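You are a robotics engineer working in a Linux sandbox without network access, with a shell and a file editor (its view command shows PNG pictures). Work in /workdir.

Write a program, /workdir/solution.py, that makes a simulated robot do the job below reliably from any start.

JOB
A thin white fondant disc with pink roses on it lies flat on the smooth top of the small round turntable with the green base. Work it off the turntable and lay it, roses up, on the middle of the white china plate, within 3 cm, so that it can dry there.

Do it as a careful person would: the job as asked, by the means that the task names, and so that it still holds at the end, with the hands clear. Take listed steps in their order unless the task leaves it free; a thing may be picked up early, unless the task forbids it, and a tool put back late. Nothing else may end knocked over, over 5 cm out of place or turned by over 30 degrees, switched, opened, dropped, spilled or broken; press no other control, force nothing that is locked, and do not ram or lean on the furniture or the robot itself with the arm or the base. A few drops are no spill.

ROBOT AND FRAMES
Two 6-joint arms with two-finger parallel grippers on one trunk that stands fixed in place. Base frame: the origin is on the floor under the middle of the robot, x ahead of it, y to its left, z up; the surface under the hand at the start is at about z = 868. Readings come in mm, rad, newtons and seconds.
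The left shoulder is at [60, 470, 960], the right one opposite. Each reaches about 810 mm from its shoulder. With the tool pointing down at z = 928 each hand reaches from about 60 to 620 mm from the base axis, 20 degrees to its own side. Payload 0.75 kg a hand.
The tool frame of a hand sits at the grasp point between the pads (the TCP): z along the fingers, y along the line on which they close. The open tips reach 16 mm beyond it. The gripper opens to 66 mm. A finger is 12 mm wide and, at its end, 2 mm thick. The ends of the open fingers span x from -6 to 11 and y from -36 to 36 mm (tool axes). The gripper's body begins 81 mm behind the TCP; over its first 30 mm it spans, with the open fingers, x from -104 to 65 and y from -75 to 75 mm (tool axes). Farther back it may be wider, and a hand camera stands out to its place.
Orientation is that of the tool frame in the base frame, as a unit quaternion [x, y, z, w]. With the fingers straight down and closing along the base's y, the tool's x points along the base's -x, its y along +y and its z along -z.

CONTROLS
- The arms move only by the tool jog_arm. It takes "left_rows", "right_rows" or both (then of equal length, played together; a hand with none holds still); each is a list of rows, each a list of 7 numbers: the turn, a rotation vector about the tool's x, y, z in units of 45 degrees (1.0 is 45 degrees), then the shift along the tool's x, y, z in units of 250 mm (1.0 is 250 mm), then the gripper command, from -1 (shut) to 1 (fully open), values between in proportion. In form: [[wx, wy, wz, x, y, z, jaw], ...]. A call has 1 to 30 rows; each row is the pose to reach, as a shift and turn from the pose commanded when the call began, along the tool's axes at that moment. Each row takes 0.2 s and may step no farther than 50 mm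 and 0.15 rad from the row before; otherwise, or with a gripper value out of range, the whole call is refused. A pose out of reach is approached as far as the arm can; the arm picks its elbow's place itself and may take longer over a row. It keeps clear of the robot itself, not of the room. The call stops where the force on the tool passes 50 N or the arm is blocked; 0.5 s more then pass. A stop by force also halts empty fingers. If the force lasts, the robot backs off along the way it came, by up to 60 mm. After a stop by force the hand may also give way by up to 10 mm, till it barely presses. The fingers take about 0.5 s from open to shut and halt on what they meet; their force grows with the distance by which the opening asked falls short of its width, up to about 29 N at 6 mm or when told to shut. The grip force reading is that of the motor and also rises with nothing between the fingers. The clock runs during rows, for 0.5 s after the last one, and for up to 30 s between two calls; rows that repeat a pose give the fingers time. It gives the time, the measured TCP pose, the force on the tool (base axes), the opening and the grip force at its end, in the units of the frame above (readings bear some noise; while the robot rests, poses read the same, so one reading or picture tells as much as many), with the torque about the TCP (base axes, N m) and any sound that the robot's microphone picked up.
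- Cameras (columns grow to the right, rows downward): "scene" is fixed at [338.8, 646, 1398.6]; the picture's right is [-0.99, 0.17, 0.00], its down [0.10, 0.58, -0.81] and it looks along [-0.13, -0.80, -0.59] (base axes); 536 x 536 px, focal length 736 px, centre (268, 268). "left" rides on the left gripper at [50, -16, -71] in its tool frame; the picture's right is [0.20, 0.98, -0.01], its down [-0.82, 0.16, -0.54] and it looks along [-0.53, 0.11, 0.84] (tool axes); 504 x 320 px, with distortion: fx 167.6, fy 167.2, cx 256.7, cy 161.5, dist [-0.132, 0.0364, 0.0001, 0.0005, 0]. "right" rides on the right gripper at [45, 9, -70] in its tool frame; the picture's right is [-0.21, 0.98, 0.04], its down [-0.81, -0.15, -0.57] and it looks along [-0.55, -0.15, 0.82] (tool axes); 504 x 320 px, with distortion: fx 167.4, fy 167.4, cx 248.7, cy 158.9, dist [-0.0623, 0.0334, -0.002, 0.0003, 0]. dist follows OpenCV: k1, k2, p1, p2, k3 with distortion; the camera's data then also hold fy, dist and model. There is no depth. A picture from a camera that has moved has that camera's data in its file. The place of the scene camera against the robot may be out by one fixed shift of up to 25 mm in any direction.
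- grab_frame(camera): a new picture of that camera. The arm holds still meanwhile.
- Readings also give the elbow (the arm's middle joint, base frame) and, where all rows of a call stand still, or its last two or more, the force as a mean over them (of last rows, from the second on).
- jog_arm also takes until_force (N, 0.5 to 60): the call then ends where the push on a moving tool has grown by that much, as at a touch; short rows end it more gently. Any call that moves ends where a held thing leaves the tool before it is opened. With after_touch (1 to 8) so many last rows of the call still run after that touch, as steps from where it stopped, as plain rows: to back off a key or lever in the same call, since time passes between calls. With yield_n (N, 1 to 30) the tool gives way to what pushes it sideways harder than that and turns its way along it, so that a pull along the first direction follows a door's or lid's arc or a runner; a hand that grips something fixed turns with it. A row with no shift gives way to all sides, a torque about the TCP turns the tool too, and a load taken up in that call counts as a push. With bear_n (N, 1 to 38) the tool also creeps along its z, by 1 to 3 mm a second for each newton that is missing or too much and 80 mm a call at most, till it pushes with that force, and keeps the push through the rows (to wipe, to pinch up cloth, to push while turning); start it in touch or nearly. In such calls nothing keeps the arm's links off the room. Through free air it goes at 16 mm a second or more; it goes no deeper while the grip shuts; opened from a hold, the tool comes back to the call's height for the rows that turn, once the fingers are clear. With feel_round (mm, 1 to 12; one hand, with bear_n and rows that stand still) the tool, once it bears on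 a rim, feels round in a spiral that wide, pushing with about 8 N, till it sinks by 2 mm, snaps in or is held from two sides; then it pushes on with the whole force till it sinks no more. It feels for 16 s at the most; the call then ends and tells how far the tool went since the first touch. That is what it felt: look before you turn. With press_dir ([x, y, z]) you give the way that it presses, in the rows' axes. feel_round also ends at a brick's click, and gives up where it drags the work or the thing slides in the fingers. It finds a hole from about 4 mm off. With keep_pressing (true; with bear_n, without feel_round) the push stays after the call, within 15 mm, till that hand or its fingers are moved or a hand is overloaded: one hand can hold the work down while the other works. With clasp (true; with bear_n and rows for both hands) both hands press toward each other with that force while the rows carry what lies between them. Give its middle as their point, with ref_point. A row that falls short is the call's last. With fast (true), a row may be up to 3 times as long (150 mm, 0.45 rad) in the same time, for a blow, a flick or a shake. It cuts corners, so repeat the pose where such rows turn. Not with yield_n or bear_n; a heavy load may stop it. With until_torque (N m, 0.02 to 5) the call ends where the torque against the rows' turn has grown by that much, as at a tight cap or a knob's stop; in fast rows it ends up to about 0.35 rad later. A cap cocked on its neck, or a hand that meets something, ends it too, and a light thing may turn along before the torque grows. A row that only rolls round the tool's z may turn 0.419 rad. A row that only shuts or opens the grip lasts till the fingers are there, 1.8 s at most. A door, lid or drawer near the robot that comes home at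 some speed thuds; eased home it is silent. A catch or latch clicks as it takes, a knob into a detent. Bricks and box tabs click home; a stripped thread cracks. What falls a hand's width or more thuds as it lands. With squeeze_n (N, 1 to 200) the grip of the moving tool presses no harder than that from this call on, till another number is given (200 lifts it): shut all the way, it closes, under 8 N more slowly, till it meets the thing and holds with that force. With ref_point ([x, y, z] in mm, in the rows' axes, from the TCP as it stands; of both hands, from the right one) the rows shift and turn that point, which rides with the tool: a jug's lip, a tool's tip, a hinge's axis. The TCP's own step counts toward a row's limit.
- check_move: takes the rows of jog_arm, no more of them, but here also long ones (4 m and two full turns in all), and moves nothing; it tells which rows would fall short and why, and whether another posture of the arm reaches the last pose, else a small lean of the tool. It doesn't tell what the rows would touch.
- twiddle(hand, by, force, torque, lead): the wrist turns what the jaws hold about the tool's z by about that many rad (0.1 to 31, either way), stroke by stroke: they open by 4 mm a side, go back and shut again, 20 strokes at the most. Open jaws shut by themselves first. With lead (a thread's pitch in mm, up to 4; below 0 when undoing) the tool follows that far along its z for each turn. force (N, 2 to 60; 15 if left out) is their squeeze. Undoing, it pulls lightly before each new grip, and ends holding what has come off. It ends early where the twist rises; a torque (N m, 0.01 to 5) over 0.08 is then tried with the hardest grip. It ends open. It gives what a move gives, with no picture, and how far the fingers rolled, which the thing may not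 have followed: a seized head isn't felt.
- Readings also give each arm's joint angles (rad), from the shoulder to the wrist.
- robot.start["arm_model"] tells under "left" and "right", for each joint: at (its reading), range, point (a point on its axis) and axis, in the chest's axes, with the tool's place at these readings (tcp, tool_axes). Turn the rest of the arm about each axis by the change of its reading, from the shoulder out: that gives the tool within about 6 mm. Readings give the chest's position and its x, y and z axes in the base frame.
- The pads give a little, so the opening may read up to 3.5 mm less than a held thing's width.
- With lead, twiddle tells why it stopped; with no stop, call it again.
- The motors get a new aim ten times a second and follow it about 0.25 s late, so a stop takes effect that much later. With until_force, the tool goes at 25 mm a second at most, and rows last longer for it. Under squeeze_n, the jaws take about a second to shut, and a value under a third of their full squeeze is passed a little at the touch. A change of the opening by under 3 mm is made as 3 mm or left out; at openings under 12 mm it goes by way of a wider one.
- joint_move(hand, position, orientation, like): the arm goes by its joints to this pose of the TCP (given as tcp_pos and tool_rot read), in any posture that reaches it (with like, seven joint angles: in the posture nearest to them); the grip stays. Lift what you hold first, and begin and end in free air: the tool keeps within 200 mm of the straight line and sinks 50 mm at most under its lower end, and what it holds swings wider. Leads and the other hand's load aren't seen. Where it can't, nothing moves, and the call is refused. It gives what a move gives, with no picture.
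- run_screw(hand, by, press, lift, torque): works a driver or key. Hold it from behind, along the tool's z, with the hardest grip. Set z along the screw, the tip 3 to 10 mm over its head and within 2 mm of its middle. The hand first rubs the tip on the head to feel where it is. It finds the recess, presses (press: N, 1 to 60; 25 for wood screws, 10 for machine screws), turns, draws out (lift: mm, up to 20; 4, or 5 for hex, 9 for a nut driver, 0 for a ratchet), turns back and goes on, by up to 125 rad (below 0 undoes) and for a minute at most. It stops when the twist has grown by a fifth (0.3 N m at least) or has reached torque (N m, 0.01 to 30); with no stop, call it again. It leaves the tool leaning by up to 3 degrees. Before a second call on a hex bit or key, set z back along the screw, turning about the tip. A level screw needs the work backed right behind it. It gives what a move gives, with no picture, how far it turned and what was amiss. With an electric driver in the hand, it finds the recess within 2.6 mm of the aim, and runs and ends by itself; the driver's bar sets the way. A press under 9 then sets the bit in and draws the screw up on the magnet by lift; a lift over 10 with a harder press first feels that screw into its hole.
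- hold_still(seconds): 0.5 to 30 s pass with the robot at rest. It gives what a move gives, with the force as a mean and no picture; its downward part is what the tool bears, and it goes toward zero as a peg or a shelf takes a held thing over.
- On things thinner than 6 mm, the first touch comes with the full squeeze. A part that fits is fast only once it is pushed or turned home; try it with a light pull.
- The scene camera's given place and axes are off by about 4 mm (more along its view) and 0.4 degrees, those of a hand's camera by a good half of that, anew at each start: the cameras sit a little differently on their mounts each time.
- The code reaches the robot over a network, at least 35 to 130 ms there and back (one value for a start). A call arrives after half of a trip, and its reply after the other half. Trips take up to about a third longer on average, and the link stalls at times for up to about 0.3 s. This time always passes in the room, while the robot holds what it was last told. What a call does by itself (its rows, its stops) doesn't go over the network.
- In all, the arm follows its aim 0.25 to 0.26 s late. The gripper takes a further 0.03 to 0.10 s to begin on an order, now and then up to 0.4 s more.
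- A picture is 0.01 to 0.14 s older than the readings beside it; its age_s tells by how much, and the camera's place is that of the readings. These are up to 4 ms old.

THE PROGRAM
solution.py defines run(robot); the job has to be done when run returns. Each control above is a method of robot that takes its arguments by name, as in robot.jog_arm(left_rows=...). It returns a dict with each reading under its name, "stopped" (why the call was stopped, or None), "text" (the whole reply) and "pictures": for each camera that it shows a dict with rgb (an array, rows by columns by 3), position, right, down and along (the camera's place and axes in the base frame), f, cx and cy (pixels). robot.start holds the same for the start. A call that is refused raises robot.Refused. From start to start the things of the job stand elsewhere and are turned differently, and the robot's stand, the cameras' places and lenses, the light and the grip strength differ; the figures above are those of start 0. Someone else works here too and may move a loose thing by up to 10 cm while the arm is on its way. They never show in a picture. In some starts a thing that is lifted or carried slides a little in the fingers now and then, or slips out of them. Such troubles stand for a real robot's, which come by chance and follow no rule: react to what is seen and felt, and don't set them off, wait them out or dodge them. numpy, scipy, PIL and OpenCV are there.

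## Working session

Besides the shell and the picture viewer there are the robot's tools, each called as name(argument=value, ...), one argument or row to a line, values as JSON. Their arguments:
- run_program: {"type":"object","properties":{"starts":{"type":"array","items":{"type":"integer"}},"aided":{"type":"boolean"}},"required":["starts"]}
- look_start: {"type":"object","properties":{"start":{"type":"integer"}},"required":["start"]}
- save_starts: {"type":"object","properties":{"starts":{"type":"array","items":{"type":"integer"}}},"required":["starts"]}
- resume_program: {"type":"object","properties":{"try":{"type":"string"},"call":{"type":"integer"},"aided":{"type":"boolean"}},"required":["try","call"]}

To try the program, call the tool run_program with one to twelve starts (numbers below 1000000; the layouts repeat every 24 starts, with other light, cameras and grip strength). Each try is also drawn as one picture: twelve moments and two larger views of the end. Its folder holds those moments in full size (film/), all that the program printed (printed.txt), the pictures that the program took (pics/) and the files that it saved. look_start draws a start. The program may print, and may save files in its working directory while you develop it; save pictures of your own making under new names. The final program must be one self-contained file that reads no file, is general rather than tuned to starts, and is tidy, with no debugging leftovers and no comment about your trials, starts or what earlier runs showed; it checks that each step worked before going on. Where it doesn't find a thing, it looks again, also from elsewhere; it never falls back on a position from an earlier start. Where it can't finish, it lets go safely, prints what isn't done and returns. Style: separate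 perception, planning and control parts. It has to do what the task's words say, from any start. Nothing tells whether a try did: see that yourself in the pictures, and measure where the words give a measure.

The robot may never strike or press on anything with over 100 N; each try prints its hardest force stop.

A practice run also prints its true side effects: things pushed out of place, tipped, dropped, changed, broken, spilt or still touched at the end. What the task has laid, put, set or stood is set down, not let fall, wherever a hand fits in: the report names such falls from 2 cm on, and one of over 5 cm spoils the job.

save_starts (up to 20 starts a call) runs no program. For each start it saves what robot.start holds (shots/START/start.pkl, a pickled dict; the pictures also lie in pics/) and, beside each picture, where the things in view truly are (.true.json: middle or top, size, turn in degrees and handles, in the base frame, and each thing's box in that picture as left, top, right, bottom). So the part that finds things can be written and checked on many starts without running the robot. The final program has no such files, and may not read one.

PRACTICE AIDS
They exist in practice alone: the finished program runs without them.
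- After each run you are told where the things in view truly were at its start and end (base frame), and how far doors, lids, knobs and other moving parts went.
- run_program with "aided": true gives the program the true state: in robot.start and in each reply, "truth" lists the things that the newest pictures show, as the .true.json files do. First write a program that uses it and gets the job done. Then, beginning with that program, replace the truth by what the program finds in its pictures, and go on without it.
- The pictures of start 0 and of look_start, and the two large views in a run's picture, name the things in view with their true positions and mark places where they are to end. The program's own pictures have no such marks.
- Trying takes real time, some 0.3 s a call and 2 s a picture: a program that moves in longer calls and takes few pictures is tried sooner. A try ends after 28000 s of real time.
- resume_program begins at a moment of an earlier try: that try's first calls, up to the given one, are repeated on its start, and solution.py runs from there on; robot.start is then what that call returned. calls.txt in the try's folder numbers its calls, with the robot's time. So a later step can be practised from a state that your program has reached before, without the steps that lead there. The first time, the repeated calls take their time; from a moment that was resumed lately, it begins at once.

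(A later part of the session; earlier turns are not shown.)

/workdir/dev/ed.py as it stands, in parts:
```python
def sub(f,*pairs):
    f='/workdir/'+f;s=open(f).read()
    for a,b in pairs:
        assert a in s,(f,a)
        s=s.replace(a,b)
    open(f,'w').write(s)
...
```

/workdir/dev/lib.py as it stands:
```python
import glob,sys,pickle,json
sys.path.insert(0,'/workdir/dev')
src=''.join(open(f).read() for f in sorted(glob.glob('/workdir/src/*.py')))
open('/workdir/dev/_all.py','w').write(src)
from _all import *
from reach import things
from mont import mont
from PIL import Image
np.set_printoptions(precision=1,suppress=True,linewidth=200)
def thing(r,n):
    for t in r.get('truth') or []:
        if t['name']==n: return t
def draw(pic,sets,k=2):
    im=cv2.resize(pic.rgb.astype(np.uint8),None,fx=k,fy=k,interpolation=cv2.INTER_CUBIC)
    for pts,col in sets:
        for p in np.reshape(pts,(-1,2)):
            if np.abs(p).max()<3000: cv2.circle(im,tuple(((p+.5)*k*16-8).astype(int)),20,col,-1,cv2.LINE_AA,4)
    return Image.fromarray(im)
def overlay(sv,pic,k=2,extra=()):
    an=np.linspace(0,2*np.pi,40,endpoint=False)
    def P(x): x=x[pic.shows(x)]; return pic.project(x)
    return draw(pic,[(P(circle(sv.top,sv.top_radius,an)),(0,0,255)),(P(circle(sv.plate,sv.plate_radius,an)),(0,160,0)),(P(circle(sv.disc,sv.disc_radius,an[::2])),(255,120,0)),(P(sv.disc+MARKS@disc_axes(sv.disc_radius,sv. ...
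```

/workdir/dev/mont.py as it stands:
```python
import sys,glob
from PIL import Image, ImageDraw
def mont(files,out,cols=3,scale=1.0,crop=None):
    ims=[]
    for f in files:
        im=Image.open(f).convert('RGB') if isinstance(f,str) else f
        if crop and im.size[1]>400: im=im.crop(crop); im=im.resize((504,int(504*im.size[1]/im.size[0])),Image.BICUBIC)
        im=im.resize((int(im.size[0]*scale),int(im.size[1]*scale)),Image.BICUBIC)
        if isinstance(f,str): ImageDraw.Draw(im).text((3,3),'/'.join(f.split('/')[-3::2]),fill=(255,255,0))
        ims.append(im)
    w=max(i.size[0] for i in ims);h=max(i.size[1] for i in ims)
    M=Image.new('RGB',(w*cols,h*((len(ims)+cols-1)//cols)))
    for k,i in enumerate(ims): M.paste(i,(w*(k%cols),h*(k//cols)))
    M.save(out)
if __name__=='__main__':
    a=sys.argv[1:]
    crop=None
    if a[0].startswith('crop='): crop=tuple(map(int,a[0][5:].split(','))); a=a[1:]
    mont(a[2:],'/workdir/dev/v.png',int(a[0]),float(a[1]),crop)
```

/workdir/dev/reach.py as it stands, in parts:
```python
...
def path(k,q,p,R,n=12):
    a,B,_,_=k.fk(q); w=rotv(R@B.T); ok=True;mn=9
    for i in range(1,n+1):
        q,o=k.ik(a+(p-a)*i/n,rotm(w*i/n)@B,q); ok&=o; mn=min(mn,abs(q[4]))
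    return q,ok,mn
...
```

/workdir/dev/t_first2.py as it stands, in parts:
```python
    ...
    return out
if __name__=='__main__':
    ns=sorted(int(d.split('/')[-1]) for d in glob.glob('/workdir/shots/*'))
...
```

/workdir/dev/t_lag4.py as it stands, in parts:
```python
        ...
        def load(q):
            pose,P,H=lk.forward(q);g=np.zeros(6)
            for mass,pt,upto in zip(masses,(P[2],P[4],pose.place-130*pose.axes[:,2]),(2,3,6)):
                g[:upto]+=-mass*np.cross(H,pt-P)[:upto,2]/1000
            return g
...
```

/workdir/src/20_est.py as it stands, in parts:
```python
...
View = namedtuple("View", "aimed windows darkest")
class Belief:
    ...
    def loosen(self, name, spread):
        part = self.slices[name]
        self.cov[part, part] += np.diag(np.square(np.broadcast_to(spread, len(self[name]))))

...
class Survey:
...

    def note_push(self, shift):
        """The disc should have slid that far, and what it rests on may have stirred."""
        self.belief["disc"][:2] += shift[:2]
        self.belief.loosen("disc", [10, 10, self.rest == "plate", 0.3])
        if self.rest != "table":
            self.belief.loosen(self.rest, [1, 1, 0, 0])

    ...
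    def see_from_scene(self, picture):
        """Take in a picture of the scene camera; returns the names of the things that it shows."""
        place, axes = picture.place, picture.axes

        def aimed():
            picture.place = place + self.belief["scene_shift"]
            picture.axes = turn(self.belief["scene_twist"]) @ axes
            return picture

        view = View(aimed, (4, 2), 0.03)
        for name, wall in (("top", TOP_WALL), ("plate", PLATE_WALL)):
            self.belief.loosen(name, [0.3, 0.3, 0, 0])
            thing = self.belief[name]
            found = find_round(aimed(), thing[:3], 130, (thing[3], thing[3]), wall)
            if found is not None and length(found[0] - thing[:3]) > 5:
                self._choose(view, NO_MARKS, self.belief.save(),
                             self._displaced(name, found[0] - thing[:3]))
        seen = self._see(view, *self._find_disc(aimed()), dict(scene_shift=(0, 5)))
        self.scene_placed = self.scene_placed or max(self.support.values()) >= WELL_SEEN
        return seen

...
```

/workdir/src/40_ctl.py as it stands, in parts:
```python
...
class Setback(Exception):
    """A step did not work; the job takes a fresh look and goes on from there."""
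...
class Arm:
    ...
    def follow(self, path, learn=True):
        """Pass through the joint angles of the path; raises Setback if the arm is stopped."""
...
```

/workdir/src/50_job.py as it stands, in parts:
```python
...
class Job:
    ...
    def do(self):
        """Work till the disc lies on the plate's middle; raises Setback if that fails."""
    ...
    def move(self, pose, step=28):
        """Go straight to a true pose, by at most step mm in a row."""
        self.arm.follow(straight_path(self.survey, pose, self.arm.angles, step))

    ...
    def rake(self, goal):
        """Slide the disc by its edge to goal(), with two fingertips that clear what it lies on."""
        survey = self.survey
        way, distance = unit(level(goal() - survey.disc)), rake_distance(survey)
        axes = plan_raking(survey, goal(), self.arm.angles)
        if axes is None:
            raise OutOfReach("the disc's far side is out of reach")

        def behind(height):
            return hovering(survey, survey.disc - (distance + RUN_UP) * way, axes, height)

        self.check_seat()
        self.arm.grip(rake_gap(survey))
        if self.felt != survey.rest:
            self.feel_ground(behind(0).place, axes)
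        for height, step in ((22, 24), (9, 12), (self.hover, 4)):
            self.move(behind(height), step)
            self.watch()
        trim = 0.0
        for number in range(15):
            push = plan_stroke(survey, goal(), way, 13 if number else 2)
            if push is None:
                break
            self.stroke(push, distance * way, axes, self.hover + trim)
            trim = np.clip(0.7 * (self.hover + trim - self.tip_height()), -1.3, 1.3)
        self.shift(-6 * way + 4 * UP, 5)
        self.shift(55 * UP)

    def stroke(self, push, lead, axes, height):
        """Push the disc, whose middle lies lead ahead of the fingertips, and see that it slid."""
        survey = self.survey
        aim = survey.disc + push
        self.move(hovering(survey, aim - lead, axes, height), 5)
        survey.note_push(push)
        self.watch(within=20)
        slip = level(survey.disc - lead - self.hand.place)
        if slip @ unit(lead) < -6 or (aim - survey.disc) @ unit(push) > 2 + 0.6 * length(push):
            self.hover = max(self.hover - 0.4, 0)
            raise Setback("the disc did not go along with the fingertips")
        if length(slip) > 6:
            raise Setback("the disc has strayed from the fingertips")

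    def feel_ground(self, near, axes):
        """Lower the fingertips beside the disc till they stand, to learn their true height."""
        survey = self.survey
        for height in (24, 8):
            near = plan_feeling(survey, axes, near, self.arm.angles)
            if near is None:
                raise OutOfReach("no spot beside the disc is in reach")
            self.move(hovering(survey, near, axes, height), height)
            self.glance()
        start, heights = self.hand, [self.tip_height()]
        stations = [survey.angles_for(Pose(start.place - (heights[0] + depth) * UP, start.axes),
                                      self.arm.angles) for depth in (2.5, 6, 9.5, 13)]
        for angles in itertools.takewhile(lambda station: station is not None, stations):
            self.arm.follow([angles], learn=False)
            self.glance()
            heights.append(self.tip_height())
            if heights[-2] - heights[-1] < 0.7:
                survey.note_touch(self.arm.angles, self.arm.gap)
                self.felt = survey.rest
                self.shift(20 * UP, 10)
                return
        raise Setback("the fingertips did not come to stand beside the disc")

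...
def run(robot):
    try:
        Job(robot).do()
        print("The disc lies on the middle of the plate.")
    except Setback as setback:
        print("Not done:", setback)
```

View /workdir/runs/024_start300/film.png

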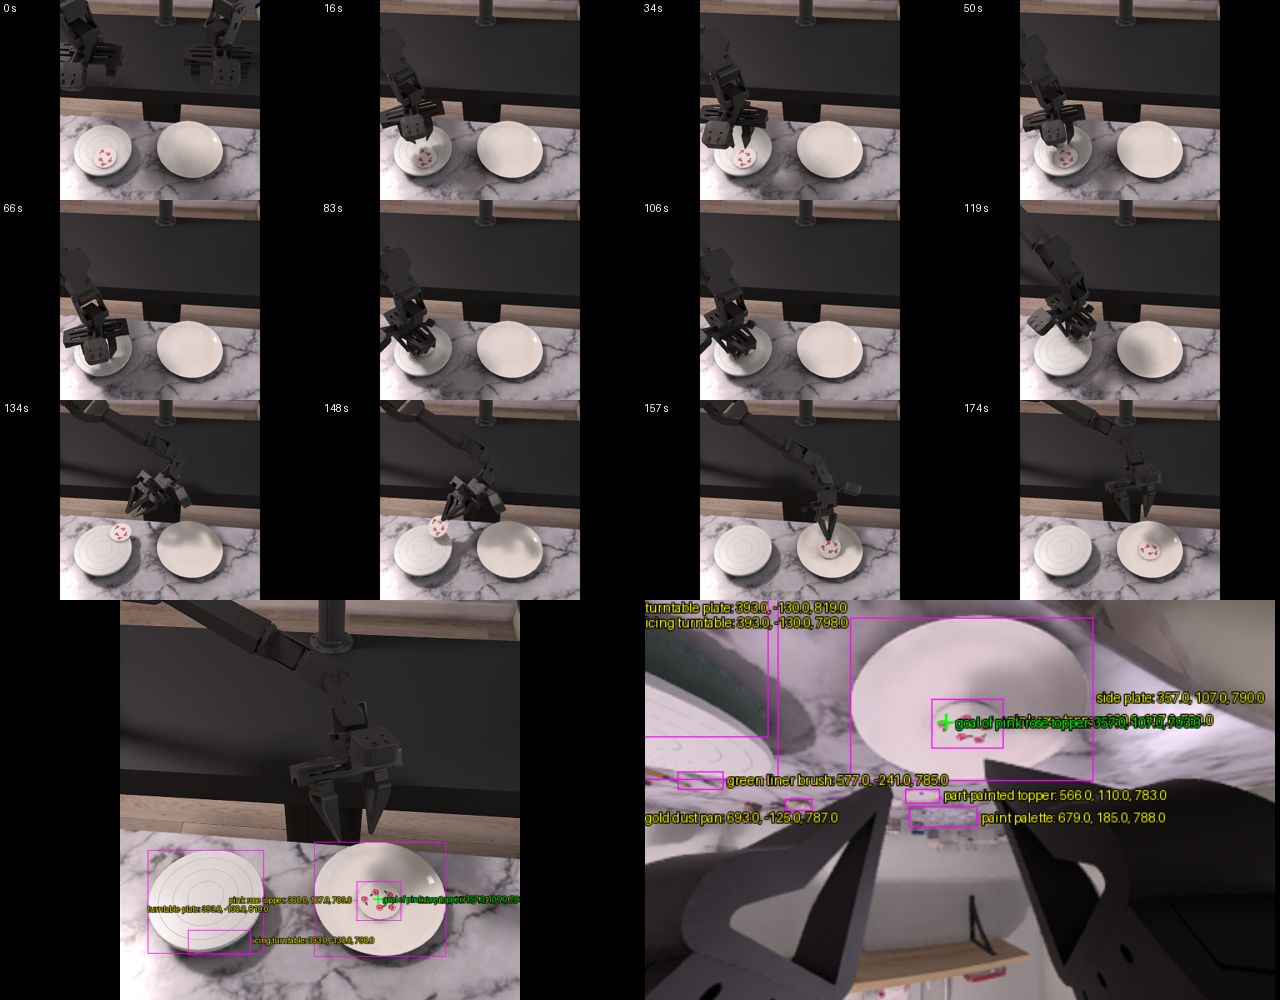

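```bash
cd /workdir && python3 - <<'E'
import glob,re
for f in sorted(glob.glob('runs/0[12][0-9]_start*/out.txt')):
    if int(f[5:8])<17: continue
    L=open(f).read().splitlines(); seq=[]; out=[]
    for l in L:
        if 'move' in l and 'feel_ground' in l:
            seq=[]
        elif 'look' in l and 'feel_ground' in l:
            seq.append(float(re.search(r'tip(-?[\d.]+)',l).group(1)))
        else:
            if len(seq)>1: out.append(' '.join('%.1f'%x for x in seq)+'  drops '+' '.join('%.1f'%(a-b) for a,b in zip(seq,seq[1:])))
            seq=[]
    for o in out: print(f[5:17],o)
E
```

```text
022_start120 8.3 0.3 0.0  drops 8.0 0.3
022_start123 8.8 1.2 1.1  drops 7.6 0.1
022_start128 8.3 1.8 1.7  drops 6.5 0.1
022_start130 7.3 -0.8 -1.0  drops 8.1 0.2
022_start133 7.6 0.4 -0.0  drops 7.2 0.4
022_start134 11.0 0.0 0.0  drops 11.0 0.0
022_start136 7.5 1.0 0.9  drops 6.5 0.1
022_start137 9.6 0.5 0.8  drops 9.1 -0.3
022_start140 8.2 1.0 1.3  drops 7.2 -0.3
022_start143 4.9 -0.2 -0.1  drops 5.1 -0.1
022_start234 6.6 -0.1 -0.2  drops 6.7 0.1
023_start108 7.4 0.8 0.5  drops 6.6 0.3
023_start115 9.9 1.6 1.1  drops 8.3 0.5
023_start131 4.7 1.2 1.0  drops 3.5 0.2
023_start133 8.1 1.0 1.3  drops 7.1 -0.3
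023_start137 9.1 1.0 1.1  drops 8.1 -0.1
023_start35/ 6.1 0.9 0.8  drops 5.2 0.1
024_start300 6.6 -0.5 -1.7 -2.5 -3.5  drops 7.1 1.2 0.8 1.0
024_start300 9.3 -1.9 -4.5 -4.8  drops 11.2 2.6 0.3
024_start301 8.3 -0.2 -0.1  drops 8.5 -0.1
024_start302 7.6 -0.1 -0.1  drops 7.7 0.0
024_start303 7.5 0.4 0.3  drops 7.1 0.1
024_start304 8.7 -0.2 -0.4  drops 8.9 0.2
024_start305 10.5 -0.1 -0.1  drops 10.6 0.0
024_start306 9.0 -0.3 -0.4  drops 9.3 0.1
024_start307 6.0 0.3 0.4  drops 5.7 -0.1
024_start308 8.9 1.0 0.9  drops 7.9 0.1
024_start309 7.0 0.0 0.1  drops 7.0 -0.1
024_start310 8.4 1.0 0.5  drops 7.4 0.5
024_start311 9.6 -1.5 -1.9  drops 11.1 0.4
```

```bash
cd /workdir/dev && cat replay.py && export OMP_NUM_THREADS=1 && python3 replay.py ../runs/024_start300 0 60 2>&1 | cut -c1-220 | head -60
```

```text
# replay the survey over a logged run: replay.py run [first last]
from lib import *
import _all
INFO=[]
_m=_all.measure_marks
def mm(*a):
    r=_m(*a);INFO.append('m%d'%len(r.numbers) if r.noise<1 else 'mc');return r
_all.measure_marks=mm
_f=Survey._fit
def ff(s,*a):
    r=_f(s,*a);INFO.append('('+' '.join(str(len(x.angles)) for x in r)+')');return r
Survey._fit=ff
L=pickle.load(open(f'/workdir/runs/{sys.argv[1]}/log.pkl','rb'));a,b=(map(int,sys.argv[2:4]) if len(sys.argv)>2 else (0,999))
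class R: pass
r=R();r.start=L[0][2];side=[k['camera'] for n,k,_ in L if n=='grab_frame' and k['camera']!='scene'][0]
arm=Arm(r,side);pic=Picture(r.start['pictures']['scene']);sv=Survey(first_sight(pic,arm.linkage.hand.place[2]-130));sv.use_arm(arm.linkage,arm.angles);sv.see_from_scene(pic)
print(sv.see_from_hand(Picture(r.start['pictures'][side]),arm.angles),*INFO)
T={};ims=[];nf=0
for i,(n,k,x) in enumerate(L[:b+1]):
    for t in x.get('truth') or []: T[t['name']]=t
    INFO.clear()
    if n!='grab_frame':
        arm._read(x);sv.held=arm.gap<10;continue
    p=Picture(x['pictures'][k['camera']])
    if k['camera']=='scene': ok=sv.see_from_scene(p)
    else:
        if nf<4: sv.see_fingers(p,arm.angles,arm.gap);nf+=1
        ok=sv.see_from_hand(p,arm.angles)
    if i>=a:
        d=T.get('pink rose topper');t=T.get('turntable plate')
        print(i,k['camera'][0],''.join(sorted(s[0] for s in ok)),sv.rest,'d',(sv.disc-sv.top)[:2],d and t and np.array(d['centre'][:2])-t['centre'][:2],'e',d and sv.disc-d['centre']-2.2*UP,'yaw%.0f'%np.degrees(sv.belief['disc'][3]),'tip%.1f'%(fingertips(sv.pose(arm.angles),arm.gap)[:,2].min()-sv.top[2]),*INFO)
        ims.append(overlay(sv,p,1))
if len(ims)<=12: mont(ims,'/workdir/dev/v.png',3)
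{'plate', 'top', 'disc'} m10 (69 41) m5 (48 58 7 20 32)
1 s dpt top d [30.  11.9] None e None yaw109 tip177.6 m10 (69 41)
3 s dpt top d [30.  11.9] None e None yaw109 tip177.6 m10 (69 41)
4 r dpt top d [29.8 11.8] None e None yaw108 tip177.1 m5 (48 58 7 21 33)
6 s dpt top d [29.9 11.8] None e None yaw108 tip105.1 m10 (69 34)
7 r dpt top d [29.7 11.8] None e None yaw108 tip104.8 m10 (20 49 10 20 30)
9 s dpt top d [29.7 11.7] None e None yaw108 tip57.9 m10 (68 13)
10 r dpt top d [29.8 11.9] None e None yaw108 tip57.4 m10 (10 40 9 14 26)
13 s dpt top d [29.8 11.8] None e None yaw108 tip22.8 m10 (68 20)
14 r dt top d [29.7 11.8] None e None yaw108 tip22.8 m7 (0 37 10 22 33)
16 s dpt top d [29.8 11.8] None e None yaw108 tip7.3 m10 (68 16)
17 r dt top d [29.8 11.8] None e None yaw108 tip6.9 m7 (0 34 7 20 24)
19 s dpt top d [29.8 11.7] None e None yaw108 tip-0.3 m10 (69 13)
20 r dt top d [29.8 11.5] None e None yaw108 tip-0.0 m7 (0 33 0 19 20)
22 s dpt top d [29.7 11.5] None e None yaw108 tip-0.7 m10 (69 13)
23 r dt top d [29.7 11.5] None e None yaw108 tip-0.9 m7 (0 34 0 19 22)
25 s dpt top d [29.4 11.5] None e None yaw108 tip-1.7 m10 (69 13)
26 r dt top d [29.4 11.4] None e None yaw108 tip-1.6 m7 (0 35 0 19 20)
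28 s dpt top d [28.9 11.2] None e None yaw109 tip-2.7 m10 (69 13)
29 r dt top d [28.9 11.3] None e None yaw108 tip-2.7 m7 (0 36 0 19 20)
32 s dpt top d [28.4 11. ] None e None yaw109 tip62.9 m10 (69 37)
33 r dpt top d [28.5 11.1] None e None yaw109 tip60.8 m7 (24 50 10 26 40)
35 s dpt top d [28.2 10.8] None e None yaw109 tip102.7 m10 (70 35)
36 r dpt top d [28.3 10.8] None e None yaw109 tip101.0 m10 (23 49 10 22 26)
38 s dpt top d [28.1 10.6] None e None yaw109 tip55.8 m10 (70 16)
39 r dpt top d [28.3 10.7] None e None yaw109 tip58.1 m10 (12 42 10 15 27)
42 s dpt top d [28.1 10.6] None e None yaw109 tip25.8 m10 (70 27)
43 r dpt top d [28.1 10.7] None e None yaw109 tip27.5 m7 (13 43 10 23 34)
45 s dpt top d [28.  10.7] None e None yaw109 tip8.3 m10 (69 18)
46 r dt top d [28.1 10.8] None e None yaw108 tip9.4 m7 (0 37 9 19 28)
48 s dpt top d [28.1 10.6] None e None yaw108 tip-2.3 m10 (69 15)
49 r dt top d [28.  10.7] None e None yaw108 tip-1.8 m7 (0 40 0 18 23)
51 s dpt top d [28.  10.6] None e None yaw108 tip-5.0 m10 (69 15)
52 r dt top d [28.  10.6] None e None yaw108 tip-4.4 m7 (0 41 0 17 23)
54 s dpt top d [26.6 13.8] None e None yaw114 tip-4.7 m10 (69 14) (69 14) (69 14)
55 r dt top d [26.5 13.9] None e None yaw114 tip-4.7 m7 (0 40 0 18 22)
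58 s p top d [26.5 13.9] None e None yaw114 tip17.1 (70 0)
59 r dpt top d [26.5 14.6] None e None yaw115 tip16.5 m10 (12 34 0 0 14)
```

```bash
cd /workdir/dev && python3 mont.py 2 1.4 ../runs/024_start300/ov_017r.jpg ../runs/024_start300/ov_020r.jpg ../runs/024_start300/ov_029r.jpg ../runs/024_start300/ov_052r.jpg
```

```text
(no output)
```

View /workdir/dev/v.png

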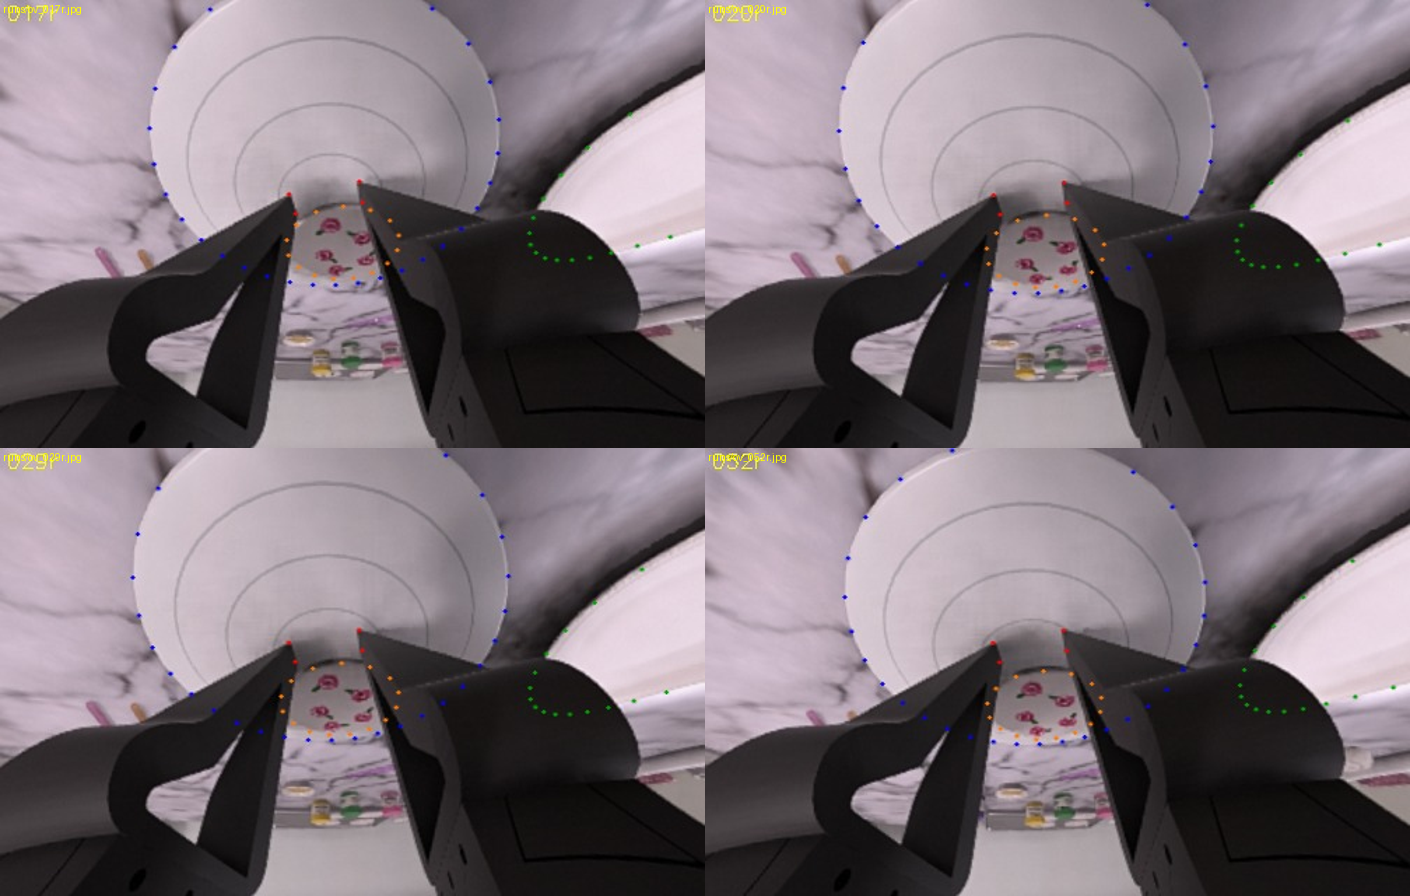

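```bash
cd /workdir/dev && cat > t_feel.py <<'E'
# run the real job against logged replies, up to the end of the first feeling
import sys,pickle,glob,types,numpy as np
from multiprocessing import Pool
SRC=''.join(open(f).read() for f in sorted(glob.glob('/workdir/src/*.py')))
VAR={'as is':SRC,
 'loose':SRC.replace("""            self.arm.follow([angles], learn=False)
""","""            self.arm.follow([angles], learn=False)
            survey.note_push(np.zeros(3))
"""),
 'stir':SRC.replace("""        view = View(aimed, (4, 2), 0.03)
""","""        view = View(aimed, (4, 2), 0.03)
        self.belief.loosen("disc", [0.3, 0.3, 0, 0.01])
""")}
VAR['both']=VAR['loose'].replace("""        view = View(aimed, (4, 2), 0.03)
""","""        view = View(aimed, (4, 2), 0.03)
        self.belief.loosen("disc", [0.3, 0.3, 0, 0.01])
""")
class End(BaseException): pass
class Fake:
    class Refused(Exception): pass
    def __init__(s,L): s.L=L; s.i=0; s.start=L[0][2]
    def __getattr__(s,n):
        def f(**k):
            s.i+=1
            if s.i>=len(s.L) or s.L[s.i][0]!=n or s.L[s.i][1].get('camera')!=k.get('camera'): raise End()
            return s.L[s.i][2]
        return f
def one(run):
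    L=pickle.load(open(run+'/log.pkl','rb')); out=run.split('/')[-1]
    for name,src in VAR.items():
        H=[]; src=src.replace("            if heights[-2] - heights[-1] < 0.7:\n","            H[:]=heights\n            if heights[-2] - heights[-1] < 0.7 and 0:\n").replace('raise Setback("the fingertips did not come','raise End("the fingertips did not come')
        G=dict(H=H,End=End,print=lambda *a:None); exec(src,G); job=G['Job'](Fake(L))
        try: job.do()
        except End: pass
        out+=' | %s r%.1f '%(name,job.survey.disc_radius)+' '.join('%.1f'%h for h in H[1:])
    return out
if __name__=='__main__':
    with Pool(6) as p:
        for o in p.imap(one,sorted(glob.glob('/workdir/runs/02[34]_start*'))): print(o)
E
OMP_NUM_THREADS=1 timeout 560 python3 t_feel.py
```

```text
023_start108 | as is r31.1 0.8 0.5 | loose r31.1 0.8 0.5 | stir r31.1 0.8 0.4 | both r31.1 0.7 0.4
023_start115 | as is r31.9 1.6 1.1 | loose r31.9 1.5 1.1 | stir r31.9 1.5 1.1 | both r31.9 1.5 1.1
023_start131 | as is r32.0 1.2 1.0 | loose r32.0 1.1 0.9 | stir r31.9 1.1 0.9 | both r31.9 1.0 0.8
023_start133 | as is r31.4 1.0 1.3 | loose r31.3 0.9 1.3 | stir r31.3 0.8 1.2 | both r31.3 0.7 1.2
023_start137 | as is r32.7 1.0 1.1 | loose r32.4 0.8 0.5 | stir r32.4 0.9 0.5 | both r32.4 0.8 0.4
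023_start35 | as is r32.1 0.9 0.8 | loose r32.0 0.7 0.6 | stir r32.0 0.8 0.6 | both r32.0 0.7 0.6
024_start300 | as is r30.2 -0.5 -1.7 -2.5 -3.5 | loose r31.4 -0.1 -0.6 -0.4 -0.5 | stir r31.4 -0.2 -0.7 -0.5 -0.6 | both r31.4 -0.1 -0.6 -0.4 -0.5
024_start301 | as is r30.9 -0.2 -0.1 | loose r30.9 -0.2 -0.2 | stir r30.9 -0.3 -0.2 | both r30.9 -0.3 -0.2
024_start302 | as is r35.2 -0.1 -0.1 | loose r35.1 -0.1 -0.1 | stir r35.2 -0.1 -0.0 | both r35.1 -0.1 -0.0
024_start303 | as is r32.5 0.4 0.3 | loose r32.5 0.5 0.3 | stir r32.5 0.4 0.3 | both r32.5 0.4 0.3
024_start304 | as is r32.3 -0.2 -0.4 | loose r32.4 -0.2 -0.2 | stir r32.2 -0.6 -0.7 | both r32.2 -0.6 -0.7
024_start305 | as is r32.3 -0.1 -0.1 | loose r32.3 -0.2 -0.1 | stir r32.3 -0.1 -0.1 | both r32.3 -0.1 -0.1
024_start306 | as is r35.8 -0.3 -0.4 | loose r35.8 -0.3 -0.4 | stir r35.8 -0.2 -0.4 | both r35.8 -0.2 -0.4
024_start307 | as is r31.6 0.3 0.4 | loose r31.7 0.4 0.6 | stir r31.7 0.8 0.9 | both r31.7 0.8 0.8
024_start308 | as is r31.6 1.0 0.9 | loose r31.5 1.0 0.7 | stir r31.5 1.0 0.9 | both r31.5 1.0 0.7
024_start309 | as is r32.1 0.0 0.1 | loose r32.1 -0.1 0.1 | stir r32.1 -0.1 0.1 | both r32.1 -0.1 0.1
024_start310 | as is r31.4 1.0 0.5 | loose r31.6 1.1 0.6 | stir r31.4 0.9 0.4 | both r31.5 0.9 0.5
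024_start311 | as is r34.1 -1.5 -1.9 | loose r34.1 -1.3 -1.7 | stir r34.4  | both r34.4 
```

```bash
cd /workdir && python3 - <<'E'
import sys; sys.path.insert(0,'dev')
from ed import *
sub('src/20_est.py',('''    def note_push(self, shift):
        """The disc should have slid that far, and what it rests on may have stirred."""
''','''    def note_stir(self, shift=(0, 0)):
        """The fingers may have stirred the disc and its rest, and should have slid it that far."""
'''))
sub('src/50_job.py',('survey.note_push(push)','survey.note_stir(push)'),
('''            self.arm.follow([angles], learn=False)
''','''            self.arm.follow([angles], learn=False)
            survey.note_stir()
'''),
('''            self.move(behind(height), step)
''','''            self.move(behind(height), step)
            survey.note_stir()
'''))
E
grep -n note_push src/*.py dev/hooks.py; dev/build.sh dev
```

```text
(no output)
```

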